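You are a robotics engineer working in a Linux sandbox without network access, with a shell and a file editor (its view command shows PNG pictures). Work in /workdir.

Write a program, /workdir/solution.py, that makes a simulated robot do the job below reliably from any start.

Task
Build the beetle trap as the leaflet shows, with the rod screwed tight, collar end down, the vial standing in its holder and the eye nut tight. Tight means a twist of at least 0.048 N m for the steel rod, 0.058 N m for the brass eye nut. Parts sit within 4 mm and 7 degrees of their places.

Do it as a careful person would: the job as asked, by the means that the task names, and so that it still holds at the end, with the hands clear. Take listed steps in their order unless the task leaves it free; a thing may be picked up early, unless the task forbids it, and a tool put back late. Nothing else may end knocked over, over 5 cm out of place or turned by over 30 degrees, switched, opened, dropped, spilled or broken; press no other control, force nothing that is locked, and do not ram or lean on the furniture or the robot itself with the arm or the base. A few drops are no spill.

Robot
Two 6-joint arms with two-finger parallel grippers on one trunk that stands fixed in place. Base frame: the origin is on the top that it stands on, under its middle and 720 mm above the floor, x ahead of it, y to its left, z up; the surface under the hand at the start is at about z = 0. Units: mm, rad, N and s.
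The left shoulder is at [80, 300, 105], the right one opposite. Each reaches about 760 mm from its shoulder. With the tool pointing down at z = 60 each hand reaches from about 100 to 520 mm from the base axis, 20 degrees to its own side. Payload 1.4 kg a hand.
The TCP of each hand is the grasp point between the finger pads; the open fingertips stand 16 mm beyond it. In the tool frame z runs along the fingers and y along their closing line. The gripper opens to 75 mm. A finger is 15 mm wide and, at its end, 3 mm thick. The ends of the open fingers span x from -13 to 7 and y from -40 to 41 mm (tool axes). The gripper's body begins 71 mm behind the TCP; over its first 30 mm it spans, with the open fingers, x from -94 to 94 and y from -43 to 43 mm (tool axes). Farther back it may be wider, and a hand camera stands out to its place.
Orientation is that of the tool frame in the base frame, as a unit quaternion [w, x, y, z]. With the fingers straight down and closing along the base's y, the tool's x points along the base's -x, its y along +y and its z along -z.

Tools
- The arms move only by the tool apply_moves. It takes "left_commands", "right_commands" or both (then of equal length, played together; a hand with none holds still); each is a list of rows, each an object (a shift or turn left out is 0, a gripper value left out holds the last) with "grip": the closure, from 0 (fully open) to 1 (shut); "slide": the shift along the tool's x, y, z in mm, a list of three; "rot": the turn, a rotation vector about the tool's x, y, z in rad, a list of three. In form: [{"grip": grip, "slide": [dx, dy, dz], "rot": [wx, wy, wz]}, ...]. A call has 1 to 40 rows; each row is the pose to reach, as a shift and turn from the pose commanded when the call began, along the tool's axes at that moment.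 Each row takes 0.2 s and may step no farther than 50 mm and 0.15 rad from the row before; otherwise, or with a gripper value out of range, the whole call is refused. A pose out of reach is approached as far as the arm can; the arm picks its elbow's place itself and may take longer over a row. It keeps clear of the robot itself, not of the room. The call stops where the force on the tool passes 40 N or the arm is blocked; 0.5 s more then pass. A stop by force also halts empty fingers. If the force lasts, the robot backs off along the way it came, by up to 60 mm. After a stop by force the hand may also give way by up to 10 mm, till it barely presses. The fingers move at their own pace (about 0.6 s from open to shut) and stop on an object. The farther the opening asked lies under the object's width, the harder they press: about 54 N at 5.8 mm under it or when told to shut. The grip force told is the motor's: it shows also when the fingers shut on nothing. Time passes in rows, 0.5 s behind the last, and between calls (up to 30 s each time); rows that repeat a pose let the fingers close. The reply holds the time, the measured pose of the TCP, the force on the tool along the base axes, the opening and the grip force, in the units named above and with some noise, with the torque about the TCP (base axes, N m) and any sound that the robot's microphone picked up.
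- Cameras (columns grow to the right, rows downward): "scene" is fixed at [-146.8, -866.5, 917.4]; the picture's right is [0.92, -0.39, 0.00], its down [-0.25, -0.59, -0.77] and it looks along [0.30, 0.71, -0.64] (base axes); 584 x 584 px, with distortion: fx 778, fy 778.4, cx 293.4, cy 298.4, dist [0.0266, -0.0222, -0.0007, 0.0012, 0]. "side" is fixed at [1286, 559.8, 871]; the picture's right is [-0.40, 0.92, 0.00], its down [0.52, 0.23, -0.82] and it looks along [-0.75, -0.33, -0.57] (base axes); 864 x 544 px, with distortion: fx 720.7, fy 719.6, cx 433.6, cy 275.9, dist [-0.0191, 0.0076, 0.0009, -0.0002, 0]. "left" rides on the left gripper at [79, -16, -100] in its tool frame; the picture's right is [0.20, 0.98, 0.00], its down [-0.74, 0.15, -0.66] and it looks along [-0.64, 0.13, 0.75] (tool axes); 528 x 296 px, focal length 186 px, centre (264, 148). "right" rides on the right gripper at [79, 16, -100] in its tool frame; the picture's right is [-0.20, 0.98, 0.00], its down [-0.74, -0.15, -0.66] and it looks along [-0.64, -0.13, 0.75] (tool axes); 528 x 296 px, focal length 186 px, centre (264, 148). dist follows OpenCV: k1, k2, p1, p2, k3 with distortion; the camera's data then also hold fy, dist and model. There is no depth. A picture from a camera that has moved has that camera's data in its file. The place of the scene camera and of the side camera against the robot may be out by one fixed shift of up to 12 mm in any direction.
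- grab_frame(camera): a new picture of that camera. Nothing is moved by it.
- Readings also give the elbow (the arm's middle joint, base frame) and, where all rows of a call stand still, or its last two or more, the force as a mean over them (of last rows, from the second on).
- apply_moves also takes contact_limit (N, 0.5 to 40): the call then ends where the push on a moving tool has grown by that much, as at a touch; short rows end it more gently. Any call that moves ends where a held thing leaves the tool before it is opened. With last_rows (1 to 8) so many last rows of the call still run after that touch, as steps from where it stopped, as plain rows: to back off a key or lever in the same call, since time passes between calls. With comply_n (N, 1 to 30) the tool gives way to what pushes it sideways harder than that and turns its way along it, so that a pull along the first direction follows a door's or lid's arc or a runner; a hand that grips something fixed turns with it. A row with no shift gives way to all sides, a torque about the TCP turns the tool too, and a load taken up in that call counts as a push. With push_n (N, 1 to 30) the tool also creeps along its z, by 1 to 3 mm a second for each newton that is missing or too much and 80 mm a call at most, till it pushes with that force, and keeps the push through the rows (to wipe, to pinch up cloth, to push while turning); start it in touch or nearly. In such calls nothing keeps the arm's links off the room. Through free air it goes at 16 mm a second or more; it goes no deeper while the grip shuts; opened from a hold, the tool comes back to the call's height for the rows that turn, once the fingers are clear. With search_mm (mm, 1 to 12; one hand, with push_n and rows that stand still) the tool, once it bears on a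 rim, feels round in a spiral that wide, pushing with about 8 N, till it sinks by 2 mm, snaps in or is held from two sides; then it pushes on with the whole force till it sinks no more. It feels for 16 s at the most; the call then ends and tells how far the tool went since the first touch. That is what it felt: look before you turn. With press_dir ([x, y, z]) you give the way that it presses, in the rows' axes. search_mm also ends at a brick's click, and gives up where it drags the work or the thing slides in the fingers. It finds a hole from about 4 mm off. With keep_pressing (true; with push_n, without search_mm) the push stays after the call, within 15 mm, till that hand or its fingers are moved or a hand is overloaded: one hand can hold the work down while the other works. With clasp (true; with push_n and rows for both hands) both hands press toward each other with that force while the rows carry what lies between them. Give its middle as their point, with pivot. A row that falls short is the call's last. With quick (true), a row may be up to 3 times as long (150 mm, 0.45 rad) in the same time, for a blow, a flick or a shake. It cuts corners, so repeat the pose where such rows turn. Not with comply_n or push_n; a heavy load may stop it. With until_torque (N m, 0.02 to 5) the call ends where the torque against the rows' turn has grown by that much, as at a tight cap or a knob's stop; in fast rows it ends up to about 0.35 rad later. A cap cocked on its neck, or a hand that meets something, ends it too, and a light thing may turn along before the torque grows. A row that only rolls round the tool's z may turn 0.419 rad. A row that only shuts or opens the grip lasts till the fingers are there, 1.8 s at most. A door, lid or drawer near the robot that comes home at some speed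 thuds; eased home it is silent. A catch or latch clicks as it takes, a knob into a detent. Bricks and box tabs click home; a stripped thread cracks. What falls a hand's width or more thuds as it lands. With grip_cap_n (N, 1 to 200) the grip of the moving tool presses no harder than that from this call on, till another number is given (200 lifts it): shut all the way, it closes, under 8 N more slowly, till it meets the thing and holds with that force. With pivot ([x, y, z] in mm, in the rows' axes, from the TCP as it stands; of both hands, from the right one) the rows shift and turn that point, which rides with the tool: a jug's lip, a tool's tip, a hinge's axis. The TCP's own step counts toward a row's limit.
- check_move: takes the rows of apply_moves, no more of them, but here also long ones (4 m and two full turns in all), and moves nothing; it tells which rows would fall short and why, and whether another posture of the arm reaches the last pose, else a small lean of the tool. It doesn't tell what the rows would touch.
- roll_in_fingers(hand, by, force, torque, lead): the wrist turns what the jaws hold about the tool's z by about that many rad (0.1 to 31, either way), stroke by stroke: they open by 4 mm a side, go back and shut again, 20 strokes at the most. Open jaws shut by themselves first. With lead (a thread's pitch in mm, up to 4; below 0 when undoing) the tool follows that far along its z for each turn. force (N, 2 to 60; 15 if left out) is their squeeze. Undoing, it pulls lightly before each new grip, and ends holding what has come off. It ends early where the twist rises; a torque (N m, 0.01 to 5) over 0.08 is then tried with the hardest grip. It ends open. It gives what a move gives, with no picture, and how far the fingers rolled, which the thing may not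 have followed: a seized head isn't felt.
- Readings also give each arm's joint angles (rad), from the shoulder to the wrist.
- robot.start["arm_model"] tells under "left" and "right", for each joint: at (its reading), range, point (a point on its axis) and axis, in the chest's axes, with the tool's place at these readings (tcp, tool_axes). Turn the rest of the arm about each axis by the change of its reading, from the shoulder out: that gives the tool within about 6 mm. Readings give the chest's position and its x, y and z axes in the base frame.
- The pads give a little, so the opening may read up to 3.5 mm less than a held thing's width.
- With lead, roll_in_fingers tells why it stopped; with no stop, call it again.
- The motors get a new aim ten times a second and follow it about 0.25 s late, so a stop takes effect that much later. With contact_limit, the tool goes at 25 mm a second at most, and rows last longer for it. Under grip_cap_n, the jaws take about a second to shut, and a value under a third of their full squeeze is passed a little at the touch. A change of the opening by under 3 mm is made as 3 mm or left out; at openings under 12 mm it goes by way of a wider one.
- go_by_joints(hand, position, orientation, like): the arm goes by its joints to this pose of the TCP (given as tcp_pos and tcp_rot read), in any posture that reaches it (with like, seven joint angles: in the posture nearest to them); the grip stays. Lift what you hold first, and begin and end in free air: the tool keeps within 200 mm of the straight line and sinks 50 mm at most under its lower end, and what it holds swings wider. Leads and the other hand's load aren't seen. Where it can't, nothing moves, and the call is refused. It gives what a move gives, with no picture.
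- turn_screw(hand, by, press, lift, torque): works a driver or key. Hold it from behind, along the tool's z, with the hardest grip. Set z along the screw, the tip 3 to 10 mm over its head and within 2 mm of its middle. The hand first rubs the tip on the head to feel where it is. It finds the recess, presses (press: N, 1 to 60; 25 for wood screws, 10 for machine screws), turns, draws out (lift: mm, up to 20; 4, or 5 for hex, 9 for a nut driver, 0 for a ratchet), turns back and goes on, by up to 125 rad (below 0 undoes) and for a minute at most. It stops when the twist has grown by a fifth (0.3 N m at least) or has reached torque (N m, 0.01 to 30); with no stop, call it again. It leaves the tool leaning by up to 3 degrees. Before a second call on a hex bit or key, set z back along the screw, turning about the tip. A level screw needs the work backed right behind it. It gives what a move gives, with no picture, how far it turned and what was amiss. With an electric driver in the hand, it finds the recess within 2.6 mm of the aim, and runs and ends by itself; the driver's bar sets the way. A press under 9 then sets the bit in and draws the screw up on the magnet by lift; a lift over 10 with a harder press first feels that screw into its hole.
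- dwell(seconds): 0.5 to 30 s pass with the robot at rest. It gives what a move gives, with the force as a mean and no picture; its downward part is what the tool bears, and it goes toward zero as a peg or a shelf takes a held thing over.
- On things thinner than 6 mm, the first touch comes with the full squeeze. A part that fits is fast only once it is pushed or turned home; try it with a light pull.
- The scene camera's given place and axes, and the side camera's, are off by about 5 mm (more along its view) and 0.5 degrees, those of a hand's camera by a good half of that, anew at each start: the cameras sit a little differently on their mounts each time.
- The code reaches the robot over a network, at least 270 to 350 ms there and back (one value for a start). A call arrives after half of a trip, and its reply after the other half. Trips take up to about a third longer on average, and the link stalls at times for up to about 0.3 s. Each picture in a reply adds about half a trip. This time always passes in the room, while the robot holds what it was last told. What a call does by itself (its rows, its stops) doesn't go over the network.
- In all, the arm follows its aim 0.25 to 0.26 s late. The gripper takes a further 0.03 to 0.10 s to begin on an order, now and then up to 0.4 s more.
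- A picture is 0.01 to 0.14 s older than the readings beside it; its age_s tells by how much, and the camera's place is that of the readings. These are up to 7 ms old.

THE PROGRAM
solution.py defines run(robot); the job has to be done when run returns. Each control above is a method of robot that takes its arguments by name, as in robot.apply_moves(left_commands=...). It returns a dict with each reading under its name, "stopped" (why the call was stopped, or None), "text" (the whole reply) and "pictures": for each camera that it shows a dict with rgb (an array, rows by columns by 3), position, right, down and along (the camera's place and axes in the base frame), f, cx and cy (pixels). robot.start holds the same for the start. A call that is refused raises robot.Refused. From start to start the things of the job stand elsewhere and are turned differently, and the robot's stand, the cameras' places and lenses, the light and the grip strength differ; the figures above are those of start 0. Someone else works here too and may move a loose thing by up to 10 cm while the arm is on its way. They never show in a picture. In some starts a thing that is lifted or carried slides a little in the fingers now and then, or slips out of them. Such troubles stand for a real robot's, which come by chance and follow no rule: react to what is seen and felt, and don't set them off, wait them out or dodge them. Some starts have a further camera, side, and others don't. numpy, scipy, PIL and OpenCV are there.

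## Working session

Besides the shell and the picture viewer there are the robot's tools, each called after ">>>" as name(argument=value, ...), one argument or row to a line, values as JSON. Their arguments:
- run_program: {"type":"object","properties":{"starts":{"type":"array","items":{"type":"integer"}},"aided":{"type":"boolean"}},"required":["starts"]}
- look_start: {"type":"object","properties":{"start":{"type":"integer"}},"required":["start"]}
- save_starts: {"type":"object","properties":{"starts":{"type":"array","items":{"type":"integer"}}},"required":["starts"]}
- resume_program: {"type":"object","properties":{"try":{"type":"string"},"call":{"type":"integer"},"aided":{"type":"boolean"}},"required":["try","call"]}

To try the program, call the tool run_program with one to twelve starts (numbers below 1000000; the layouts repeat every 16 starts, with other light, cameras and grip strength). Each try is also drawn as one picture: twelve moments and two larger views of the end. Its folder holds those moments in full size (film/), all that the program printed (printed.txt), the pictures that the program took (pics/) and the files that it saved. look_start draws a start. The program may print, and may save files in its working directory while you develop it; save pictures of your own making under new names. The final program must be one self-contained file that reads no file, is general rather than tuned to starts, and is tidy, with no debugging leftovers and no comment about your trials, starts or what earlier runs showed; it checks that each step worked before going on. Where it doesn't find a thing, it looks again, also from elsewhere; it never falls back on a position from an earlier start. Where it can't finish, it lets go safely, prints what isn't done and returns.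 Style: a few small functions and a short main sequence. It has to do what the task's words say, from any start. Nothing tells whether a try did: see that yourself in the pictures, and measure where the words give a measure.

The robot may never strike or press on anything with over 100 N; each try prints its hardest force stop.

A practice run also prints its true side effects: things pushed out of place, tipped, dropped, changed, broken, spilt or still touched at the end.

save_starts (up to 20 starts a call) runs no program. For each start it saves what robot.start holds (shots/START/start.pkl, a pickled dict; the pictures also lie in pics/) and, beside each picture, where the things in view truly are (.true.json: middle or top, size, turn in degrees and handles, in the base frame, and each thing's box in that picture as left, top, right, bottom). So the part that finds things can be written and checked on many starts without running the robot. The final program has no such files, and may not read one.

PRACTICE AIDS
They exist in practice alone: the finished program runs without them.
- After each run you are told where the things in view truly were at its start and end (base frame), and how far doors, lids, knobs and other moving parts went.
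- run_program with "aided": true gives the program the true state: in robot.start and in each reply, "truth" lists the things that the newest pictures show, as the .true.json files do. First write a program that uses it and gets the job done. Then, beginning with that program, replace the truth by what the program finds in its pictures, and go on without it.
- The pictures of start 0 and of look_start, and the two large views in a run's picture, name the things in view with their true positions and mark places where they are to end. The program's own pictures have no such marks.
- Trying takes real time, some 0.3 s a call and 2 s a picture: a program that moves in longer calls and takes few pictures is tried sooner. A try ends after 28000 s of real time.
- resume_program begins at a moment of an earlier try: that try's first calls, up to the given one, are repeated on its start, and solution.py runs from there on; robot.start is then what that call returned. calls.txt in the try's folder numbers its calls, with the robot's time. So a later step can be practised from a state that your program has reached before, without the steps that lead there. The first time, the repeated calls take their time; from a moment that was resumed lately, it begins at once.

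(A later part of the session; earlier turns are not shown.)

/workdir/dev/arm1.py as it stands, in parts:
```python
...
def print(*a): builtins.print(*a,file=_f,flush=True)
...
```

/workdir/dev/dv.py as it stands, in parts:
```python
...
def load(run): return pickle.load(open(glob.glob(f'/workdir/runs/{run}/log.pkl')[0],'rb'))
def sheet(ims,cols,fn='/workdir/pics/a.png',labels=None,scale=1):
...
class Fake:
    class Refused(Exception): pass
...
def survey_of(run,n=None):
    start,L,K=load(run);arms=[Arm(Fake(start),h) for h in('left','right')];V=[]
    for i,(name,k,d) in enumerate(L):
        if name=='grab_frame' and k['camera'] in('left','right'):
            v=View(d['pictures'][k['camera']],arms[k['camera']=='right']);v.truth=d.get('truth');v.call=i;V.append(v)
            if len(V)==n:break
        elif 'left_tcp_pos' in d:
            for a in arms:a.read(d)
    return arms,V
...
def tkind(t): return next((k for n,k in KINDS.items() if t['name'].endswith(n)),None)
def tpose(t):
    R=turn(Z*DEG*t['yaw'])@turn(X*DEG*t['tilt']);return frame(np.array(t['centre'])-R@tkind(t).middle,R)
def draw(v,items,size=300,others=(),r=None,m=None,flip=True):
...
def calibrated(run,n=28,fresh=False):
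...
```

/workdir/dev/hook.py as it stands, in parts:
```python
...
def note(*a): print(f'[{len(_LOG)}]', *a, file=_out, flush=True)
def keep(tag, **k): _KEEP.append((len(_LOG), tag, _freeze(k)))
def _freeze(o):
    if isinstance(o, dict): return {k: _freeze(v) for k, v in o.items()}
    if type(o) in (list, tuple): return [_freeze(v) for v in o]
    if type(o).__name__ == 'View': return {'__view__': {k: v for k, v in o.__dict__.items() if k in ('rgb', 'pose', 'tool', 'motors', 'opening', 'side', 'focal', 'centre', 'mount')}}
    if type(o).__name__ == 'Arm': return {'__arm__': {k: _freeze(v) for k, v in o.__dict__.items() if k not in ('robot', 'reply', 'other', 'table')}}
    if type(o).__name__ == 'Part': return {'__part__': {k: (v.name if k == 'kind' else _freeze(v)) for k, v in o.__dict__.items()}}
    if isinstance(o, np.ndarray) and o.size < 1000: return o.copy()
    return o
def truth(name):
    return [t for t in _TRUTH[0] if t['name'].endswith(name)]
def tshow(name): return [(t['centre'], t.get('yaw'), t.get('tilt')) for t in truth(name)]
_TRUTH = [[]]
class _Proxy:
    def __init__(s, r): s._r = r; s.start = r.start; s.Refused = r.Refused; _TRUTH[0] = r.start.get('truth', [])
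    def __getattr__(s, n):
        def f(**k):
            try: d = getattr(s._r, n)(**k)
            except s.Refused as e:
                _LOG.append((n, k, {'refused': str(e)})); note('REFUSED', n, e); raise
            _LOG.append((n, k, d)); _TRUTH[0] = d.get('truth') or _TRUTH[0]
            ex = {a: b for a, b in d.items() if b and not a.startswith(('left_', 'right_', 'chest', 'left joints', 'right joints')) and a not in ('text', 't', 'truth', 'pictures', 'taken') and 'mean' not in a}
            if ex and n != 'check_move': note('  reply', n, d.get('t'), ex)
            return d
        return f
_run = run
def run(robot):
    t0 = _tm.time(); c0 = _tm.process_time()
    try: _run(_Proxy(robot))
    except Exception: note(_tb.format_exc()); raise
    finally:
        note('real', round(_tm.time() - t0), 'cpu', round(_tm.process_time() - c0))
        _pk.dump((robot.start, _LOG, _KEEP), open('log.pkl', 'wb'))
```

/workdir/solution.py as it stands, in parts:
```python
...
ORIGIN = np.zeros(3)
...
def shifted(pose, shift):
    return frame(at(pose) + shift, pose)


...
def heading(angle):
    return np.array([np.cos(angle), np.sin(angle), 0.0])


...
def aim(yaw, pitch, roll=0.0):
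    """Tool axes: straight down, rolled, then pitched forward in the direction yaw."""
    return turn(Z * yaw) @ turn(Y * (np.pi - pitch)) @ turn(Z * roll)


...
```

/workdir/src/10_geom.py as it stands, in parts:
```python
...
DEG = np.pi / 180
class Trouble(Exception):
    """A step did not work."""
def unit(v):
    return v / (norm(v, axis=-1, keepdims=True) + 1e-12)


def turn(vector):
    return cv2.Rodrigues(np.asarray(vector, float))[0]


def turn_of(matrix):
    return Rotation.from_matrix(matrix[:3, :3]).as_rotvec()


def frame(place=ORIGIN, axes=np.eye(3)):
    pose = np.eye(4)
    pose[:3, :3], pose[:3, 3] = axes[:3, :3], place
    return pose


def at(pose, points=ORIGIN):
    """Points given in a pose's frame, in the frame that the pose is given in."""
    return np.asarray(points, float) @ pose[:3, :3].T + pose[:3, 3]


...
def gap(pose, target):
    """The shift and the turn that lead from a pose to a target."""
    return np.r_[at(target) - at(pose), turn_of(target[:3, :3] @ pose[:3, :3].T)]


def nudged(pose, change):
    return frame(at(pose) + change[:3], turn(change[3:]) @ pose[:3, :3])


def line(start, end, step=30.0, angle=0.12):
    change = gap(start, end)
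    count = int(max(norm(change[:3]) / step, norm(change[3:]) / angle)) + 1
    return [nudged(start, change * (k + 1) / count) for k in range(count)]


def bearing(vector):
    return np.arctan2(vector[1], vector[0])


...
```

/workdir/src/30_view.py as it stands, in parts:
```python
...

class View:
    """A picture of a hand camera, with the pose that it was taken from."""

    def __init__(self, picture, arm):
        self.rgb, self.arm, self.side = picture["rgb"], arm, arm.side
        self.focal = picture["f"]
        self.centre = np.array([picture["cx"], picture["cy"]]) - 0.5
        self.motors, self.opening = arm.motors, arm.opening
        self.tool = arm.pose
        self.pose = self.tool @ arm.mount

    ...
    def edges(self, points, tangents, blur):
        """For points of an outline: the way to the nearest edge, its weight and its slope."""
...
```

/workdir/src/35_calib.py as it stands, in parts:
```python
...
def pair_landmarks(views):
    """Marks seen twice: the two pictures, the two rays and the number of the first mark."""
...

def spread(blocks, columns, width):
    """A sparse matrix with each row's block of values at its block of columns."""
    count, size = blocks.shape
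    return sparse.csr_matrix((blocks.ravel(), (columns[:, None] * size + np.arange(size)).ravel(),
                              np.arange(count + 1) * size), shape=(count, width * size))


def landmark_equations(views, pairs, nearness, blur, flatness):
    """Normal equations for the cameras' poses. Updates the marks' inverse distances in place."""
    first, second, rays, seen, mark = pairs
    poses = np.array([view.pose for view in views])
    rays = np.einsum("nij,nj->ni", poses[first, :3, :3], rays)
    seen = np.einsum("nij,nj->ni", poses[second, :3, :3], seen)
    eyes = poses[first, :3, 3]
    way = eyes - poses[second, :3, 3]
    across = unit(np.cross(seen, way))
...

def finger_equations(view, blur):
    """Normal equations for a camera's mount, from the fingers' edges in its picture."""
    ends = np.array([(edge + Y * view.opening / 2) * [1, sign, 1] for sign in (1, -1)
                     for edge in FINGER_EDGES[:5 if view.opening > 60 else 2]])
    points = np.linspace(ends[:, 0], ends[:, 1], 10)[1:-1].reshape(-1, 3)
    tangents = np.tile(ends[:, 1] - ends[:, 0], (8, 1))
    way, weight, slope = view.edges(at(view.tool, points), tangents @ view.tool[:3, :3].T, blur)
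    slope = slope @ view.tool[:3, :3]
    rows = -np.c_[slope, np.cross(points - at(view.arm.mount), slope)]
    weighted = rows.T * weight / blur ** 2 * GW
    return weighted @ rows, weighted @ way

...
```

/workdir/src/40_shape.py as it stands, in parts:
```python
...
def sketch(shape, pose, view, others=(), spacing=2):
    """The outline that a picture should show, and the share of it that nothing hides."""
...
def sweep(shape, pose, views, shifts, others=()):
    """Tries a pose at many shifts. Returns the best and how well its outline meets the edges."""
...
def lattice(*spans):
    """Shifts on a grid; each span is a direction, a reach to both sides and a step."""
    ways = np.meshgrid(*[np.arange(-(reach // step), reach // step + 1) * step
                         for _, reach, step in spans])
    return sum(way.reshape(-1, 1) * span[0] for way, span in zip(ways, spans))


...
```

```bash
cd /workdir && cat > src/20_arm.py <<'E'
# ---------------------------------------------------------------- arms

JOINT_AXES = np.array([Z, Y, Y, Y, Z, X])
LINKS = np.array([[20.2, 0, 105.1], [0, 0, 264], [244.9, 0, 59.8], [73.8, 0, 0], [0, 0, 0],
                  [166.4, 0, -44.1]])
LOWEST = np.array([-2.55, -1.5, -1.5, -1.52, -1.51, -2.03])
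HIGHEST = np.array([2.55, 2.03, 1.46, 1.52, 1.51, 2.03])
SAG = np.array([0, 0.45, 0, 0.85, 1.5, 0]) * DEG / 300
BACKLASH = np.array([0.11, 0, 0, 0, 0.05, 0.04]) * DEG
FULL_OPENING = 75.0


def chain(base, joints):
    """The tool's pose, the joints' places and the Jacobian of an arm."""
    place, axes, places, directions = base[:3, 3], base[:3, :3], [], []
    for axis, link, angle in zip(JOINT_AXES, LINKS, joints):
        places.append(place)
        directions.append(axes @ axis)
        axes = axes @ turn(axis * angle)
        place = place + axes @ link
    jacobian = np.hstack([np.cross(directions, place - places), directions]).T
    return frame(place, axes[:, ::-1] * [-1, 1, 1]), np.array(places), jacobian


def descend(base, pose, joints):
    """Joint angles near the given ones that reach a pose, and what is left of the way."""
    weights = np.array([1, 1, 1, 200, 200, 200])
    for _ in range(25):
        reached, _, jacobian = chain(base, joints)
        error, jacobian = gap(reached, pose) * weights, jacobian * weights[:, None]
        if norm(error) < 0.01:
            break
        step = np.linalg.solve(jacobian.T @ jacobian + 10 * np.eye(6), jacobian.T @ error)
        joints = np.clip(joints + step / max(1, 2 * abs(step).max()), LOWEST - 0.15, HIGHEST + 0.15)
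    return joints, norm(error)


class Arm:
    """One arm. Its poses and joints are true ones; told, sent and motors are the robot's own."""

    def __init__(self, robot, name):
        self.robot, self.name = robot, name
        self.side = 1 if name == "left" else -1
        self.foot = np.array([60.0, 300.0 * self.side, 0.0])
        self.motors, self.slack, self.load = np.zeros(6), np.zeros(6), None
        self.read(robot.start)
        self.home, self.sent, self.in_step = self.motors, self.told, False
        self.correct(np.zeros(6), np.zeros(6), np.zeros(6))

    def correct(self, offsets, mount_error, base_error):
        lens = [[0.2031 * self.side, 0.9792, 0], [-0.7386, 0.153 * self.side, -0.6565],
                [-0.6428, 0.1336 * self.side, 0.7543]]
        lens = Rotation.from_matrix(np.transpose(lens)).as_matrix()
        self.mount = nudged(frame([78.5, -16.5 * self.side, -100.1], lens), mount_error)
        self.offsets = offsets
        anchor = frame(at(chain(frame(self.foot), self.home)[0]), turn(-0.8 * DEG * Y))
        reach = at(chain(frame(), self.home + self.bend(self.home))[0])
        self.base = nudged(anchor, base_error) @ frame(-reach)

    def bend(self, motors):
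        """How far the joints stand from their motors, by offset and by the hand's weight."""
        pose, places, jacobian = chain(frame(), motors)
        levers = np.cross(jacobian[3:].T, at(pose, [-44, 0, -100]) - places)[:, 2]
        return self.offsets - SAG * levers

    def read(self, reply):
        self.reply = reply
        a = reply[self.name + "_joint angles"]
        motors = np.array([-self.side * a[0], a[1], a[3] - np.pi / 2, a[4],
                           self.side * (a[5] - np.pi / 2), -self.side * a[6]])
        pose, _, jacobian = chain(frame(self.foot), motors)
        self.told = frame(reply[self.name + "_tcp_pos"], pose)
        motors += np.linalg.pinv(jacobian[:3]) @ (at(self.told) - at(pose))
        self.slack = np.clip(self.slack + self.motors - motors, -BACKLASH, BACKLASH)
        self.motors = motors
        self.opening = reply[self.name + "_opening"]
        self.force = np.array(reply[self.name + "_contact_force"])

    @property
    def joints(self):
        return self.motors + self.bend(self.motors) + self.slack

    @property
    def pose(self):
        return chain(self.base, self.joints)[0]

    @property
    def wanted(self):
        """The true joint angles that the last command stands for."""
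        motors = descend(frame(self.foot), self.sent, self.motors)[0]
        return motors + self.bend(motors)

    @property
    def goal(self):
        return chain(self.base, self.wanted)[0]

    def solve(self, pose, near=None, margin=0.0):
        """The true joint angles for a pose, or None where it is out of reach."""
        if near is None:
            near = np.array([bearing(at(pose, [-44, 0, -166]) - self.foot), 0.4, 0, 0.7, 0, 0])
        joints, error = descend(self.base, pose, near)
        motors = joints - self.offsets
        inside = (motors > LOWEST + margin).all() and (motors < HIGHEST - margin).all()
        return joints if error < 0.3 and inside else None

    def play(self, postures, opening=None, **options):
        """Runs through a list of true joint angles, one a row. Tells whether it got to the end."""
        for first in range(0, len(postures), 40):
            poses = [chain(frame(self.foot), q - self.bend(q - self.offsets))[0]
                     for q in postures[first:first + 40]]
            steps = [inv(self.sent) @ pose for pose in poses]
            rows = [{"slide": at(s).tolist(), "rot": turn_of(s).tolist()} for s in steps]
            if opening is not None:
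                rows[0]["grip"] = float(np.clip(1 - opening / FULL_OPENING, 0, 1))
            self.read(self.robot.apply_moves(**{self.name + "_commands": rows}, **options))
            self.sent = poses[-1]
            if self.reply["stopped"] or any("out of reach" in key for key in self.reply):
                self.sent, self.in_step = self.told, False
                return False
        return True

    def follow(self, poses, **options):
        postures = [self.joints]
        for pose in poses:
            postures.append(self.solve(pose, postures[-1], -0.012))
            if postures[-1] is None:
                raise Trouble(f"the {self.name} arm can't reach {at(pose).round()}")
        return self.play(postures[1:], **options)

    def move(self, pose, step=30.0, angle=0.12, **options):
        return self.follow(line(self.goal, pose, step, angle), **options)

    def grip(self, opening, force=200):
        row = {"grip": float(np.clip(1 - opening / FULL_OPENING, 0, 1))}
        self.read(self.robot.apply_moves(**{self.name + "_commands": [row]}, grip_cap_n=force))

    def glide(self, start, end):
        """Postures on the straight way through joint space, a row apart."""
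        count = 1
        while True:
            postures = np.linspace(start, end, count + 1)
            poses = [chain(self.base, q)[0] for q in postures]
            steps = np.array([gap(a, b) for a, b in zip(poses, poses[1:])])
            excess = max(norm(steps[:, :3], axis=1).max() / 44,
                         norm(steps[:, 3:], axis=1).max() / 0.138)
            if excess <= 1:
                return list(postures[1:])
            count = int(count * excess) + 1

    def get_in_step(self):
        """After a stop the robot's own command is unknown; an absolute move sets it anew."""
        if not self.in_step:
            x, y, z, w = Rotation.from_matrix(self.sent[:3, :3]).as_quat().tolist()
            try:
                self.read(self.robot.go_by_joints(hand=self.name, orientation=[w, x, y, z],
                                                  position=at(self.sent).tolist()))
                self.in_step = True
            except self.robot.Refused:
                pass

    def look(self):
        picture = self.robot.grab_frame(camera=self.name)["pictures"][self.name]
        return View(picture, self)
E
python3 - <<'E'
s=open('src/35_calib.py').read()
s=s[:s.index("FW=3;")]+'''FW=3;GW=.3;PLAY=.0012;BOARD=8;FOOT=2;TILT=.005
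def calibrate(arms, views):
    """Finds the joints' offsets, the cameras' mounts and the arms' bases. Returns room points."""
    pairs = pair_landmarks(views)
    nearness = np.full(pairs[-1].max() + 1, 0.002)
    doubt = np.r_[np.tile(np.repeat([0.012, 0.04, 2.5, 0.004, FOOT, TILT], 3), 2),
                  np.full(6 * len(views), PLAY)]
    state = np.zeros(len(doubt))
    for blur in (8, 6, 4, 3, 2, 2, 1.5, 1, 1, 0.7, 0.7, 0.5, 0.5, 0.5):
        matrix, vector = np.diag(doubt ** -2), -state / doubt ** 2
        slopes = np.zeros((len(views), 6, len(state)))
        for n, view in enumerate(views):
            arm, k = view.arm, 18 * arms.index(view.arm)
            home, _, home_jacobian = chain(arm.base, arm.home + arm.offsets)
            jacobian = leverage(view.tool, view.pose) @ chain(arm.base, view.joints + arm.offsets)[2]
            slopes[n, :, k:k + 6] = slopes[n, :, 36 + 6 * n:42 + 6 * n] = jacobian
            slopes[n, :3, k:k + 6] -= home_jacobian[:3]
            slopes[n, :, k + 6:k + 12] = np.kron(np.eye(2), view.tool[:3, :3])
            slopes[n, :, k + 12:k + 18] = leverage(home, view.pose)
            square, pull = finger_equations(view, max(blur, 0.8))
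            matrix[k + 6:k + 12, k + 6:k + 12] += square
            vector[k + 6:k + 12] += pull
        slopes = slopes.reshape(-1, len(state))
        square, pull, points = landmark_equations(views, pairs, nearness, blur / views[0].focal,
                                                  4 * blur)
        state = state + np.linalg.solve(matrix + slopes.T @ square @ slopes,
                                        vector + slopes.T @ pull)
        for arm, errors in zip(arms, state[:36].reshape(2, 3, 6)):
            arm.correct(*errors)
        for view, play in zip(views, state[36:].reshape(-1, 6)):
            view.tool = chain(view.arm.base, view.joints + view.arm.offsets + play)[0]
            view.pose = view.tool @ view.arm.mount
    calibrate.state=state  #D
    return points
'''
open('src/35_calib.py','w').write(s)
s=open('src/10_geom.py').read()
s=s.replace('''def line(start''','''def leverage(pivot, pose):
    """How a pose shifts and turns with a small shift and turn of a pivot that carries it."""
    matrix = np.eye(6)
    matrix[:3, 3:] = np.cross(np.eye(3), at(pose) - at(pivot)).T
    return matrix


def line(start''')
open('src/10_geom.py','w').write(s)
s=open('src/30_view.py').read()
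s=s.replace("self.motors, self.opening = arm.motors,","self.joints, self.opening = arm.joints,")
open('src/30_view.py','w').write(s)
E
cat > /tmp/ev.py <<'E'
from dv import *
import dv
from multiprocessing import Pool
cv2.setNumThreads(1)
def one(a):
    s,par=a
    for k,v in par.items(): setattr(dv,k,v)
    dv.pair_landmarks=lambda V:pickle.load(open(f'/tmp/pairs_{s}_.pkl','rb'))
    arms,V,P=calibrated(f'007_start{s}',fresh=True)
    T={(t['name'],tuple(t['centre'])):t for v in V for t in v.truth};E=[]
    for t in T.values():
        k=tkind(t)
        if k in(CUP,FUNNEL,STRAINER,SPACER,VIAL) and t['tilt']==0:
            p=tpose(t);p[2,3]=round(p[2,3]/8)*8;W=[v for v in V if norm(at(p)-at(v.pose))<450 and sketch(k,p,v)[2]>.8]
            if len(W)<3: continue
            q,sc=sweep(k,p,W,lattice((X,8,2),(Y,8,2),(Z,9,3)))
            q,sc=fit(k,q,W,[10,10,10,.001,.001,.1])
            if sc>.4:E.append(at(q)-at(p))
    return np.array(E),calibrate.state
if __name__=='__main__':
  for par in sys.argv[1:]:
    with Pool(2) as p: R=p.map(one,[(s,eval(f'dict({par})')) for s in range(12)])
    if len(sys.argv)==2:
      for E,x in R: print(len(E),E.mean(0),E.std(0),x[12:15],x[15:18]/DEG,x[36:].reshape(-1,6).std(0)/DEG)
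    A=np.concatenate([r[0] for r in R]);print(par,'mean',A.mean(0),'rms',np.sqrt((A**2).mean(0)),'mount',np.mean([r[1][6:9]+r[1][24:27]*[1,-1,1] for r in R],0)/2)
E
./py /tmp/ev.py ""; ./py /tmp/ev.py "FW=100" "FW=1" "GW=.0001"
```

```text
7 [ 0.27 -1.06  0.12] [0.97 1.24 0.46] [-0.68 -1.03 -1.5 ] [-0.05  0.02 -0.01] [0.05 0.03 0.04 0.03 0.04 0.04]
7 [0.26 0.49 0.05] [0.45 0.81 0.39] [ 0.22 -1.39 -1.91] [-0.01 -0.04  0.03] [0.06 0.04 0.03 0.04 0.05 0.04]
8 [ 0.55 -1.2   0.05] [1.72 2.01 0.99] [-0.69 -1.74 -0.98] [-0.24  0.11 -0.17] [0.05 0.04 0.04 0.04 0.05 0.05]
7 [-0.26  1.95 -1.25] [0.45 1.08 0.61] [ 0.47 -1.36 -1.73] [0.3  0.17 0.05] [0.05 0.03 0.03 0.03 0.05 0.05]
8 [ 0.69 -1.9  -0.31] [0.52 1.35 0.32] [-0.62 -1.96 -1.58] [ 0.22 -0.23  0.02] [0.06 0.04 0.04 0.03 0.07 0.04]
7 [ 0.59  0.22 -0.16] [0.54 1.49 0.4 ] [ 0.28 -0.75 -2.27] [-0.02 -0.04  0.01] [0.06 0.04 0.04 0.03 0.04 0.05]
8 [ 0.24  0.76 -0.84] [0.91 1.16 0.59] [ 0.16 -1.24 -2.33] [0.22 0.37 0.08] [0.06 0.04 0.03 0.03 0.05 0.05]
5 [ 1.02 -0.04 -3.49] [0.64 0.94 0.6 ] [ 0.07 -1.89 -4.18] [ 0.01  0.42 -0.02] [0.07 0.03 0.03 0.04 0.05 0.03]
6 [-0.04  0.37  0.03] [0.43 1.78 0.44] [ 0.32 -2.16 -2.04] [-0.07  0.25  0.03] [0.07 0.03 0.03 0.03 0.06 0.04]
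5 [1.19 3.19 0.4 ] [0.56 1.77 0.46] [-0.13 -0.94 -1.33] [ 0.04 -0.19  0.01] [0.06 0.05 0.04 0.03 0.06 0.06]
8 [ 0.24 -0.19 -0.41] [0.56 0.92 0.82] [-0.13 -1.69 -2.73] [-0.04 -0.16 -0.04] [0.06 0.04 0.04 0.04 0.04 0.05]
7 [ 0.6  -0.49 -0.51] [0.47 0.86 0.57] [ 0.06 -1.03 -2.15] [0.12 0.19 0.06] [0.06 0.04 0.04 0.04 0.06 0.05]
 mean [ 0.42  0.07 -0.48] rms [0.97 1.85 1.16] mount [-0.36  0.67 -1.55]
FW=100 mean [0.49 0.04 1.59] rms [1.08 1.88 1.89] mount [-0.35  0.66 -1.57]
FW=1 mean [-1.7  -0.28 -5.63] rms [2.29 2.18 8.12] mount [-0.38  0.65 -1.44]
GW=.0001 mean [ 0.39 -0.13 -0.81] rms [0.96 1.19 1.94] mount [ 0.65  0.52 -0.68]
```

```bash
cd /workdir && python3 - <<'E'
s=open('src/35_calib.py').read()
a=s.index("def landmark_equations");b=s.index("def finger_equations")
s=s[:a]+'''def landmark_equations(views, pairs, nearness, blur):
    """Normal equations for the cameras' poses. Updates the marks' inverse distances in place."""
    first, second, rays, seen, mark = pairs
    poses = np.array([view.pose for view in views])
    rays = np.einsum("nij,nj->ni", poses[first, :3, :3], rays)
    seen = np.einsum("nij,nj->ni", poses[second, :3, :3], seen)
    way = poses[first, :3, 3] - poses[second, :3, 3]
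    across = unit(np.cross(seen, way))
    for _ in range(3):
        near = nearness[mark, None]
        sight = rays + near * way
        axes = np.stack([across, np.cross(across, seen)]) / norm(sight, axis=1)[:, None] / blur
        trust = 1 / np.sqrt(2 + 2 * ((axes * sight).sum(2) ** 2).sum(0))
        axes *= trust[:, None]
        errors = (axes * sight).sum(2).ravel()
        by_mark = spread((axes * way).sum(2)[..., None], mark, len(nearness))
        slack = sparse.diags(1 / ((by_mark.T @ by_mark).diagonal() + 1e4))
        change = slack @ (by_mark.T @ errors)
        nearness[:] = np.clip(nearness - change, -0.001, 0.015)
    by_pose = (spread(np.dstack([axes * near, np.cross(rays, axes)]), first, len(views))
               - spread(np.dstack([axes * near, np.cross(sight, axes)]), second, len(views)))
    mixed = by_pose.T @ by_mark
    sure = (np.bincount(mark, trust > 0.5)[mark] >= 2) & (near[:, 0] > 0.001)
    return ((by_pose.T @ by_pose - mixed @ slack @ mixed.T).toarray(),
            mixed @ change - by_pose.T @ errors,
            poses[first[sure], :3, 3] + rays[sure] / near[sure])


'''+s[b:]
a=s.index("def spread");b=s.index("def landmark_equations")
s=s[:a]+'''def spread(blocks, columns, width):
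    """A sparse matrix with each row's block of values at its block of columns."""
    size = blocks.shape[-1]
    index = np.broadcast_to(columns[:, None] * size + np.arange(size), blocks.shape)
    return sparse.csr_matrix((blocks.ravel(), index.ravel(), np.arange(0, blocks.size + 1, size)),
                             shape=(blocks.size // size, width * size))


'''+s[b:]
s=s.replace('''blur / views[0].focal,
                                                  4 * blur)''','blur / views[0].focal)').replace("FW=3;","").replace("BOARD=8;","")
open('src/35_calib.py','w').write(s)
E
./py /tmp/ev.py "GW=.0001"; cat > /tmp/a.py <<'E'
from dv import *
G=[]
for s in range(12):
    arms,V,P=calibrated(f'007_start{s}')
    for a in arms:G.append((a.mount,[v for v in V if v.arm is a]))
a=np.array([5.5,2.4,11,6.1,6.75,-15,6.7,20,-48,-9.7,0,10,-24.5,0,-8,-44.1,.5,-35,4.5,1.1,16.1,-5,0,14.1])
a0=a.copy();pri=np.array([.1,.1,1000]*3+[.1,.1,1000]*3+[1000,.1,.1]*2)
def pts(a,o):
    V=a.reshape(-1,3);P=[];T=[]
    for s in (1,-1):
        W=(V+[0,o/2,0])*[1,s,1]
        for i,j,n in ((0,1,12),(1,2,12),(3,4,12),(4,5,10),(6,7,5)):
            P.append(W[i]+(W[j]-W[i])*(np.arange(n)[:,None]+.5)/n);T.append(np.tile(unit(W[j]-W[i]),(n,1)))
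    return np.concatenate(P),np.concatenate(T)
dP=np.stack([pts(a+e,0)[0]-pts(a,0)[0] for e in np.eye(len(a))])
M=np.zeros((len(G),6))
for it,sig in enumerate([4,3,2,2,1.5,1,1,1,.8,.8]):
    n=len(a);H=np.diag(np.r_[pri,np.tile([1/1**2]*3+[1/.002**2]*3,len(G))*sig**2*3]);g=-H@np.r_[a-a0,M.ravel()];R=[]
    for k,(m,V) in enumerate(G):
        for v in V:
            v.pose=nudged(m,M[k]);o=v.opening;P,T=pts(a,o)
            d,w,J=v.edges(P,T,sig)
            w=w*~(np.tile(np.arange(51)>=24,2)&(o<60))
            A=np.zeros((len(P),len(g)));A[:,:n]=(dP*J).sum(2).T
            A[:,n+6*k:n+6*k+6]=-np.c_[J,np.cross(P-at(v.pose),J)]
            H+=A.T@(A*w[:,None]);g+=A.T@(w*d);R.append((v.side,o,d,w))
    x=np.linalg.solve(H,g);a+=x[:n];M+=x[n:].reshape(-1,6)
print(a.reshape(-1,3));print(M.mean(0)*[1,1,1,57,57,57],M.std(0)*[1,1,1,57,57,57],M[::2].mean(0))
for lo,hi in((-5,5),(30,50),(60,80)):
    r=[x for x in R if x[0]==1 and lo<x[1]<hi];d=np.array([x[2] for x in r]);w=np.array([x[3] for x in r]);print(np.mean([x[1] for x in r]),np.std([x[1] for x in r]),((d*w).sum(0)/(w.sum(0)+1e-9))[::3].round(1))
E
./py /tmp/a.py
```

```text
7 [-0.23 -0.49  0.58] [0.87 0.41 0.94] [-0.71  0.69  0.18] [ 0.03  0.1  -0.01] [0.05 0.03 0.03 0.02 0.04 0.05]
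7 [0.15 0.2  0.52] [0.57 0.53 0.42] [ 0.24 -0.06 -0.28] [0.04 0.03 0.04] [0.06 0.03 0.03 0.03 0.05 0.04]
8 [ 0.76 -1.33 -0.37] [1.39 0.76 1.2 ] [-0.72 -0.03  0.35] [-0.25  0.03 -0.16] [0.05 0.03 0.03 0.03 0.05 0.05]
7 [ 0.07  0.51 -0.26] [0.68 0.75 0.4 ] [ 0.43  0.63 -0.58] [0.13 0.14 0.05] [0.05 0.03 0.02 0.02 0.05 0.04]
8 [ 0.26 -1.58 -0.36] [0.29 0.57 0.57] [-0.62 -0.36 -0.02] [ 0.29 -0.2   0.03] [0.05 0.04 0.03 0.02 0.06 0.04]
7 [0.19 0.32 1.13] [0.34 0.69 0.26] [ 0.26  0.83 -0.32] [0.   0.11 0.01] [0.06 0.03 0.03 0.02 0.05 0.04]
8 [0.48 0.77 0.49] [0.68 0.65 0.51] [ 0.16 -0.25 -0.52] [0.19 0.12 0.09] [0.06 0.04 0.02 0.03 0.04 0.06]
7 [ 1.72 -0.86 -0.58] [0.73 0.45 1.01] [ 0.05 -0.45 -0.31] [-0.01 -0.05 -0.01] [0.06 0.03 0.03 0.03 0.04 0.03]
6 [ 0.27 -0.1   0.54] [0.19 0.53 0.54] [ 0.33 -0.33  0.04] [-0.04  0.22  0.04] [0.07 0.03 0.03 0.02 0.05 0.04]
5 [1.28 2.15 1.26] [0.56 0.96 0.69] [0.46 1.72 0.52] [-0.01  0.03  0.  ] [0.05 0.04 0.03 0.02 0.06 0.06]
8 [-0.04 -0.    1.2 ] [0.39 0.36 0.5 ] [-0.07 -0.05 -0.02] [ 0.11 -0.15 -0.03] [0.07 0.04 0.03 0.03 0.04 0.04]
7 [ 1.24 -0.24 -0.19] [0.47 0.87 0.73] [ 0.08  0.79 -0.39] [ 0.14 -0.02  0.07] [0.06 0.04 0.03 0.03 0.06 0.04]
GW=.0001 mean [ 0.49 -0.13  0.3 ] rms [1.01 1.12 0.99] mount [ 0.62  0.51 -0.77]
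[[  7.4    1.81  11.  ]
 [  7.66   6.43 -14.99]
 [  7.87  20.16 -48.  ]
 [ -4.35  -1.09  10.  ]
 [-20.91  -0.57  -8.  ]
 [-45.96   1.32 -35.  ]
 [  4.5   -0.92  12.08]
 [ -5.    -1.    10.59]]
[-0.03 -0.04 -0.2  -0.01 -0.    0.  ] [0.21 0.52 0.56 0.03 0.04 0.08] [-0.03  0.43 -0.07 -0.    0.    0.  ]
0.0 0.0 [ 0.   0.   0.1  0.1  0.1  0.1  0.1  0.1  0.   0.   0.   0.   0.   0.   0.   0.   0.  -0.1 -0.  -0.  -0.  -0.  -0.1 -0.1 -0.1  0.   0.   0.   0.   0.   0.   0.   0.   0. ]
39.958333333333336 0.21778557242286628 [-0.4 -0.5 -0.4 -0.4 -0.6 -0.6 -0.5 -0.6  0.   0.   0.   0.   0.   0.   0.   0.   0.   0.3  0.4  0.4  0.4  0.5  0.5  0.5  0.6  0.   0.   0.   0.   0.   0.   0.   0.   0. ]
74.9736111111111 0.16072151169332485 [-0.  -0.   0.1  0.1 -0.   0.   0.   0.  -0.1 -0.   0.1  0.1 -0.  -0.   0.   0.1  0.1 -0.1 -0.1 -0.1 -0.2 -0.  -0.  -0.1 -0.1  0.2  0.  -0.1 -0.1  0.1  0.1  0.  -0.  -0.1]
```

```bash
cd /workdir && for o in -1.4 1.4; do sed "s/o=v.opening;/o=v.opening if v.opening>1 else $o;/" /tmp/a.py > /tmp/b.py; ./py /tmp/b.py; done
```

```text
[[  6.02   2.71  11.  ]
 [  6.43   7.37 -14.95]
 [  6.5   21.32 -48.  ]
 [ -6.89  -0.44  10.  ]
 [-23.56   0.18  -8.  ]
 [-48.51   2.04 -35.  ]
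 [  4.5   -0.16  13.24]
 [ -5.    -0.35  12.46]]
[-0.   -0.04 -1.05 -0.01 -0.02  0.  ] [0.21 0.29 0.57 0.03 0.04 0.08] [ 0.01  0.14 -0.93 -0.   -0.    0.  ]
-1.4000000000000001 2.220446049250313e-16 [-0.1 -0.   0.1  0.1 -0.   0.   0.   0.1  0.   0.   0.   0.   0.   0.   0.   0.   0.  -0.  -0.  -0.  -0.   0.1  0.  -0.  -0.   0.   0.   0.   0.   0.   0.   0.   0.   0. ]
39.958333333333336 0.21778557242286628 [-0.3 -0.2 -0.1 -0.  -0.3 -0.3 -0.2 -0.2  0.   0.   0.   0.   0.   0.   0.   0.   0.   0.1  0.1  0.1 -0.   0.2  0.3  0.1  0.1  0.   0.   0.   0.   0.   0.   0.   0.   0. ]
74.9736111111111 0.16072151169332485 [-0.1 -0.   0.1  0.2 -0.  -0.  -0.  -0.  -0.1 -0.   0.1  0.1 -0.  -0.   0.   0.1  0.  -0.  -0.1 -0.1 -0.2  0.1  0.1 -0.  -0.1  0.2  0.  -0.1 -0.1  0.1  0.1  0.   0.  -0.1]
[[  8.78   0.84  11.  ]
 [  8.86   5.47 -15.03]
 [  9.2   18.95 -48.  ]
 [ -1.86  -1.71  10.  ]
 [-18.29  -1.3   -8.  ]
 [-43.45   0.62 -35.  ]
 [  4.5   -1.62  11.19]
 [ -5.    -1.59   8.28]]
[-0.06 -0.03  0.6  -0.01  0.01  0.  ] [0.23 0.77 0.55 0.03 0.04 0.08] [-0.07  0.7   0.75 -0.    0.    0.  ]
1.4000000000000001 2.220446049250313e-16 [ 0.2  0.   0.1  0.1  0.1  0.1  0.1  0.1  0.   0.   0.   0.   0.   0.   0.   0.   0.  -0.2 -0.  -0.  -0.  -0.1 -0.2 -0.1 -0.   0.   0.   0.   0.   0.   0.   0.   0.   0. ]
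39.958333333333336 0.21778557242286628 [-0.5 -0.8 -0.7 -0.7 -0.8 -0.8 -0.8 -0.9  0.   0.   0.   0.   0.   0.   0.   0.   0.   0.5  0.7  0.6  0.7  0.7  0.5  0.6  0.5  0.   0.   0.   0.   0.   0.   0.   0.   0. ]
74.9736111111111 0.16072151169332485 [ 0.1 -0.   0.1  0.  -0.   0.   0.   0.  -0.1 -0.   0.1  0.1 -0.  -0.   0.   0.1  0.3 -0.2 -0.1 -0.1 -0.1 -0.1 -0.1 -0.1 -0.   0.1  0.  -0.1 -0.1  0.1  0.1  0.  -0.  -0.1]
```

```bash
cd /workdir && python3 - <<'E'
s=open('src/35_calib.py').read()
a=s.index("def finger_equations");b=s.index("def calibrate")
s=s[:a]+s[b:]
a=s.index("            square, pull = finger_equations");b=s.index("        slopes = slopes.reshape")
s=s[:a]+s[b:]
s=s.replace("FOOT, TILT","2, 0.005").replace("PLAY","0.0012")
open('src/35_calib.py','w').write(s)
s=open('src/30_view.py').read()
a=s.index("FINGER_EDGES");b=s.index("\n\nclass View")
s=s[:a]+s[b:]
open('src/30_view.py','w').write(s)
s=open('dev/hook.py').read()
s=s.replace("def __init__(s, r): s._r = r; s.start = r.start; s.Refused = r.Refused; _TRUTH[0] = r.start.get('truth', [])",
'''def __init__(s, r):
        s._r = r; s.start = r.start; s.Refused = r.Refused; s._old = []
        if REPLAY:
            s.start, s._old, _ = _pk.load(open(f'/workdir/runs/{REPLAY[0]}/log.pkl', 'rb')); s._old = s._old[:REPLAY[1]]
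        _TRUTH[0] = s.start.get('truth', [])
    def _call(s, n, k):
        if len(_LOG) >= len(s._old): return getattr(s._r, n)(**k)
        m, _, d = s._old[len(_LOG)]
        assert m == n, ('replay differs', len(_LOG), m, n)
        if 'refused' in d: raise s.Refused(d['refused'])
        return d''').replace("try: d = getattr(s._r, n)(**k)","try: d = s._call(n, k)")
s=s.replace("    try: _run(_Proxy(robot))","    robot = _Proxy(robot)\n    try: _run(robot)").replace("'motors', 'opening'","'joints', 'opening'")
open('dev/hook.py','w').write(s)
E
cat > mk <<'E'
#!/bin/bash
# mk [experiment.py] [try call]
cd /workdir
{ for f in src/*.py; do cat $f; echo; echo; done; [ -n "$1" ] && [ "$1" != - ] && cat dev/$1; echo; if [ -n "$2" ]; then echo "REPLAY=('$2',$3)"; else echo REPLAY=None; fi; cat dev/hook.py; } > solution.py
python3 -m py_compile solution.py
E
chmod +x mk
cat > dev/e5.py <<'E'
SURVEY = [(0, 270, 150, 0, 10, 0, 75), (0, 270, 150, 0, 10, -65, 75), (0, 240, 150, 0, 10, -118, 0),
          (-10, 350, 140, -10, 15, -45, 0),(-10, 350, 140, -10, 15, 50, 0),
          (-40, 280, 150, -40, 10, 115, 0), (-45, 280, 150, -45, 10, 60, 0), (-60, 230, 150, -60, 10, 0, 0), (-55, 240, 150, -55, 10, -70, 75),
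          (-40, 400, 110, -40, 32, 0, 75), (-45, 360, 270, -45, 42, 0, 75), (-40, 380, 240, -85, 60, 0, 40), (-25, 400, 230, 10, 60, 0, 40),
          (0, 280, 230, 0, 32, 0, 75)]
def go(a,pose,**k):
    q=a.solve(pose)
    if q is None: raise Trouble(f'reach {at(pose)}')
    a.play(a.glide(a.wanted,q),**k);a.get_in_step()
def reach(a,pose,n=2,**k):
    a.move(pose,**k)
    for _ in range(n):
        e=gap(a.pose,pose)
        if norm(e[:3])<.7:break
        a.move(nudged(a.goal,e*.7))
    note('reach err',gap(a.pose,pose)/[1,1,1,DEG,DEG,DEG])
def tp(k,i=0):
    t=truth(k.name)[i];R=turn(Z*DEG*t['yaw'])@turn(X*DEG*t['tilt']);return frame(np.array(t['centre'])-R@k.middle,R)
def st(a,tag): note(tag,at(a.pose),'lag',gap(a.pose,a.goal)/[1,1,1,DEG,DEG,DEG],'F',a.force,'T',a.reply[a.name+'_wrist_torque'],'open',a.opening,a.reply[a.name+'_grasp_force'])
def survey(robot):
    arms=[Arm(robot,'left'),Arm(robot,'right')];V=[]
    for a in arms[::-1]:
        a.get_in_step();s=a.side
        for az,r,z,yaw,pitch,roll,o in SURVEY:
            go(a,frame(a.foot+heading(az*s*DEG)*r+Z*z,aim(yaw*s*DEG,pitch*DEG,roll*s*DEG)),opening=o);V.append(a.look())
    calibrate(arms,V);return arms,V
def snap(tag,*arms):
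    V=[a.look() for a in arms];keep(tag,v=V);arms[0].robot.grab_frame(camera='scene');note(tag,'rod',tshow('rod'),'cup',tshow('cup'));return V
def run(robot):
    rod,cup=tp(ROD),tp(CUP)
    (L,R),V=survey(robot)
    g=frame(at(rod,[0,0,135])+Z*2,aim(0,-15*DEG))
    go(L,shifted(g,Z*45),opening=30);snap('over rod',L)
    reach(L,g,step=10);snap('at rod',L);L.grip(0,40);st(L,'gripped');hold=inv(L.pose)@rod
    L.move(shifted(g,Z*45),step=10);L.move(frame(at(g)+Z*170-X*20,aim(0,15*DEG)));snap('lifted',L)
    yaw=bearing(at(cup)-L.foot);ry=bearing(at(cup)-R.foot)
    T=frame(ORIGIN,aim(yaw,75*DEG));T=shifted(T,at(cup)+Z*75-at(T@hold))
    go(L,T);go(R,frame(at(cup)+Z*75-heading(ry)*10+heading(ry-np.pi/2)*50,aim(ry,5*DEG)));snap('over cup',L,R)
    reach(L,shifted(T,-Z*50),step=10);st(L,'near');snap('near boss',L,R)
E
./mk e5.py 007_start1 58; head -5 runs/007_start1/calls.txt; tail -2 runs/007_start1/calls.txt | cut -c1-200
```

```text
1 1.0 s go_by_joints
2 2.3 s apply_moves
3 2.6 s grab_frame
4 5.5 s apply_moves
5 5.8 s grab_frame
57 88.1 s apply_moves
58 88.4 s grab_frame
```

```bash
cd /workdir && cat > dev/dry.py <<'E'
"""dry run of solution.py: replay, then ideal kinematics with stale pictures"""
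import sys,pickle,numpy as np
G={'__name__':'offline'};exec(compile(open('/workdir/solution.py').read(),'/workdir/solution.py','exec'),G)
if len(sys.argv)>2: G['REPLAY']=(sys.argv[1],int(sys.argv[2]))
from types import SimpleNamespace
g=SimpleNamespace(**G)
class Ideal:
    class Refused(Exception):pass
    def __init__(s):
        s.start,L,_=pickle.load(open(f'/workdir/runs/{g.REPLAY[0]}/log.pkl','rb'))
        s.d=dict([d for n,k,d in L[:g.REPLAY[1]] if 'left_tcp_pos' in d][-1]);s.arms={h:g.Arm(SimpleNamespace(start=s.d),h) for h in('left','right')}
    def put(s,h,p):
        a=s.arms[h];q=g.descend(g.frame(a.foot),p,a.motors)[0];k=a.side
        s.d[h+'_joint angles']=[-k*q[0],q[1],0,q[2]+np.pi/2,q[3],k*q[4]+np.pi/2,-k*q[5]];s.d[h+'_tcp_pos']=g.at(p);a.read(s.d)
    def apply_moves(s,**k):
        if len(sys.argv)>3: raise SystemExit
        for h,a in s.arms.items():
            b=a.told
            for r in k.get(h+'_commands',[]):
                s.put(h,b@g.frame(r.get('slide',g.ORIGIN),g.turn(r.get('rot',g.ORIGIN))))
                if 'grip' in r:s.d[h+'_opening']=75*(1-r['grip'])
        return dict(s.d)
    def go_by_joints(s,**k): return dict(s.d)
    dwell=check_move=go_by_joints
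    def grab_frame(s,camera):
        if len(sys.argv)>3: raise SystemExit
        return {'pictures':s.start['pictures']}
G['_run'](G['_Proxy'](Ideal()))
E
./py dev/dry.py
```

```text
Traceback (most recent call last):
  File "/workdir/dev/dry.py", line 28, in <module>
    G['_run'](G['_Proxy'](Ideal()))
    ~~~~~~~~~^^^^^^^^^^^^^^^^^^^^^^
  File "/workdir/solution.py", line 638, in run
    go(L,shifted(g,Z*45),opening=30);snap('over rod',L)
    ~~^^^^^^^^^^^^^^^^^^^^^^^^^^^^^^
  File "/workdir/solution.py", line 614, in go
    a.play(a.glide(a.wanted,q),**k);a.get_in_step()
    ~~~~~~^^^^^^^^^^^^^^^^^^^^^^^^^
  File "/workdir/solution.py", line 221, in play
    self.read(self.robot.apply_moves(**{self.name + "_commands": rows}, **options))
              ~~~~~~~~~~~~~~~~~~~~~~^^^^^^^^^^^^^^^^^^^^^^^^^^^^^^^^^^^^^^^^^^^^^^
  File "/workdir/solution.py", line 687, in f
    ex = {a: b for a, b in d.items() if b and not a.startswith(('left_', 'right_', 'chest', 'left joints', 'right joints')) and a not in ('text', 't', 'truth', 'pictures', 'taken') and 'mean' not in a}
                                        ^
ValueError: The truth value of an array with more than one element is ambiguous. Use a.any() or a.all()
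```

```bash
cd /workdir && sed -i "s/s.d\[h+'_tcp_pos'\]=g.at(p);/s.d[h+'_tcp_pos']=g.at(p).tolist();/" dev/dry.py && ./py dev/dry.py 2>&1 | tail -4 | cut -c1-200
```

```text
  File "/workdir/solution.py", line 613, in go
    if q is None: raise Trouble(f'reach {at(pose)}')
                  ^^^^^^^^^^^^^^^^^^^^^^^^^^^^^^^^^^
offline.Trouble: reach [358.25  29.78 -60.41]
```

```bash
cd /workdir && sed -i "s/rod,cup=tp(ROD),tp(CUP)/rod,cup=tp(ROD)@frame(248*Z,turn(X*np.pi)),tp(CUP)/" dev/e5.py && sed -i "s/turn(X\*DEG\*t\['tilt'\]);return frame(np.array(t\['centre'\])-R@tkind/turn(X*DEG*t['tilt']*(-1 if tkind(t) is ROD else 1));return frame(np.array(t['centre'])-R@tkind/" dev/dv.py && ./mk e5.py 007_start1 58 && ./py dev/dry.py 2>&1 | tail -4 | cut -c1-200
```

```text
[76] over cup rod [([367.0, 171.0, 24.0], -90.0, 90)] cup [([360.0, 29.0, 25.0], 40.0, 0)]
[79] reach err [ 0.41  0.32  0.21 -0.02 -0.    0.03]
[79] near [358.02  29.71 159.42] lag [ 2.46  1.31  2.35 -0.2  -0.06 -0.01] F [ 1.6 -1.9  0. ] T [0.07, -0.13, 0.14] open 0.0 0.0
[82] near boss rod [([367.0, 171.0, 24.0], -90.0, 90)] cup [([360.0, 29.0, 25.0], 40.0, 0)]
```

>>> resume_program(
  try="007_start1",
  call=58,
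  aided=true,
)

```text
start 1: the program ran to its end; ended at 124 s after 24 calls; force stops 0; side effects: trap rod is still touched; picture: runs/008_start1/film.png
truly, at the start (base frame, mm): white collecting cup middle [360.0, 29.0, 25.0], turned 40.0 degrees; green strainer middle [123.0, -45.0, 8.0], turned 21.0 degrees; black spacer middle [243.0, -95.0, 8.0], turned -92.0 degrees; red funnel middle [194.0, 405.0, 16.0], turned -119.0 degrees; black spacer middle [374.0, -77.0, 8.0], turned -56.0 degrees; red funnel middle [365.0, 252.0, 24.0], turned -90.0 degrees; black spacer middle [223.0, -345.0, 16.0], turned 66.0 degrees; red funnel middle [448.0, 393.0, 21.0], turned -102.0 degrees; yellow lure holder middle [526.0, -397.0, 19.0], turned -46.0 degrees; brown lure vial middle [261.0, -379.0, 16.0], turned 85.0 degrees; white rain roof middle [427.0, -278.0, 19.0], turned 179.0 degrees; steel rod middle [367.0, 171.0, 24.0], turned -90.0 degrees; brass eye nut middle [486.0, -37.0, 9.0], turned 161.0 degrees; funnel board middle [365.0, 260.0, 15.0], turned -90.0 degrees; roof board middle [365.0, -230.0, 15.0], turned -90.0 degrees; beetle trap leaflet middle [616.0, 15.0, 133.0], turned -90.0 degrees
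truly, at the end (base frame, mm): white collecting cup middle [360.0, 29.0, 25.0], turned 40.0 degrees; green strainer middle [123.0, -45.0, 8.0], turned 21.0 degrees; black spacer middle [243.0, -95.0, 8.0], turned -92.0 degrees; red funnel middle [194.0, 405.0, 16.0], turned -119.0 degrees; black spacer middle [374.0, -77.0, 8.0], turned -56.0 degrees; red funnel middle [365.0, 252.0, 24.0], turned -90.0 degrees; black spacer middle [223.0, -345.0, 16.0], turned 66.0 degrees; red funnel middle [448.0, 393.0, 21.0], turned -102.0 degrees; yellow lure holder middle [526.0, -397.0, 19.0], turned -46.0 degrees; brown lure vial middle [261.0, -379.0, 16.0], turned 85.0 degrees; white rain roof middle [427.0, -278.0, 19.0], turned 179.0 degrees; steel rod middle [358.0, 30.0, 147.0], turned -147.0 degrees; brass eye nut middle [486.0, -37.0, 9.0], turned 161.0 degrees; beetle trap leaflet middle [616.0, 15.0, 133.0], turned -90.0 degrees; roof board middle [365.0, -230.0, 15.0], turned -90.0 degrees; funnel board middle [365.0, 260.0, 15.0], turned -90.0 degrees
truly, parts that move: corn mill crank turns from 0 (shut) to 360 (open) degrees: -0 at the start, -0 to -0 on the way, -0 at the end
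```

```bash
cd /workdir && cat runs/008_start1/out.txt; cat >> dev/dv.py <<'E'
def thaw(o):
    if isinstance(o,dict):
        if '__view__' in o: v=View.__new__(View);v.__dict__.update(o['__view__']);return v
        return {k:thaw(v) for k,v in o.items()}
    if isinstance(o,list): return [thaw(v) for v in o]
    return o
def keeps(run): return [(n,t,thaw(k)) for n,t,k in load(run)[2]]
E
cat > dev/pics.py <<'E'
"""pics.py run first last [cams] [scale] [cols]"""
from dv import *
run,a,b=sys.argv[1],int(sys.argv[2]),int(sys.argv[3]);cams=sys.argv[4] if len(sys.argv)>4 else 'left,right'
I=[(n,k['camera'],d['pictures'][k['camera']]['rgb']) for n,(m,k,d) in enumerate(load(run)[1],1) if m=='grab_frame' and a<=n<=b and k['camera'] in cams]
sheet([i[::-1,::-1] if c in('left','right') else i for n,c,i in I],int(sys.argv[6]) if len(sys.argv)>6 else 3,labels=[f'{n} {c}' for n,c,i in I],scale=float(sys.argv[5]) if len(sys.argv)>5 else 1)
E
./py dev/pics.py 008_start1 59 99
```

```text
[61] over rod rod [([367.0, 171.0, 24.0], -90.0, 90)] cup [([360.0, 29.0, 25.0], 40.0, 0)]
[64] reach err [0.02 0.21 0.77 0.03 0.23 0.08]
[66] at rod rod [([367.0, 171.0, 24.0], -90.0, 90)] cup [([360.0, 29.0, 25.0], 40.0, 0)]
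[67] gripped [378.11 170.56  25.34] lag [ 1.85 -1.32 -1.9  -0.12  0.37  0.11] F [-3.9  1.   0.1] T [0.01, -0.06, 0.0] open 6.8 47.4
[71] lifted rod [([346.0, 174.0, 186.0], -98.0, 61)] cup [([360.0, 29.0, 25.0], 40.0, 0)]
[76] over cup rod [([354.0, 36.0, 183.0], -146.0, 5)] cup [([360.0, 29.0, 25.0], 40.0, 0)]
[79] reach err [ 0.54 -0.83  1.83 -0.35 -0.01 -0.21]
[79] near [357.81  30.42 158.28] lag [ 2.09 -4.13 -3.35 -0.22  0.58 -0.79] F [-4.2  4.8  1.3] T [-0.03, 0.0, -0.04] open 6.8 47.3
[82] near boss rod [([358.0, 30.0, 147.0], -147.0, 3)] cup [([360.0, 29.0, 25.0], 40.0, 0)]
[82] real 51 cpu 8
```

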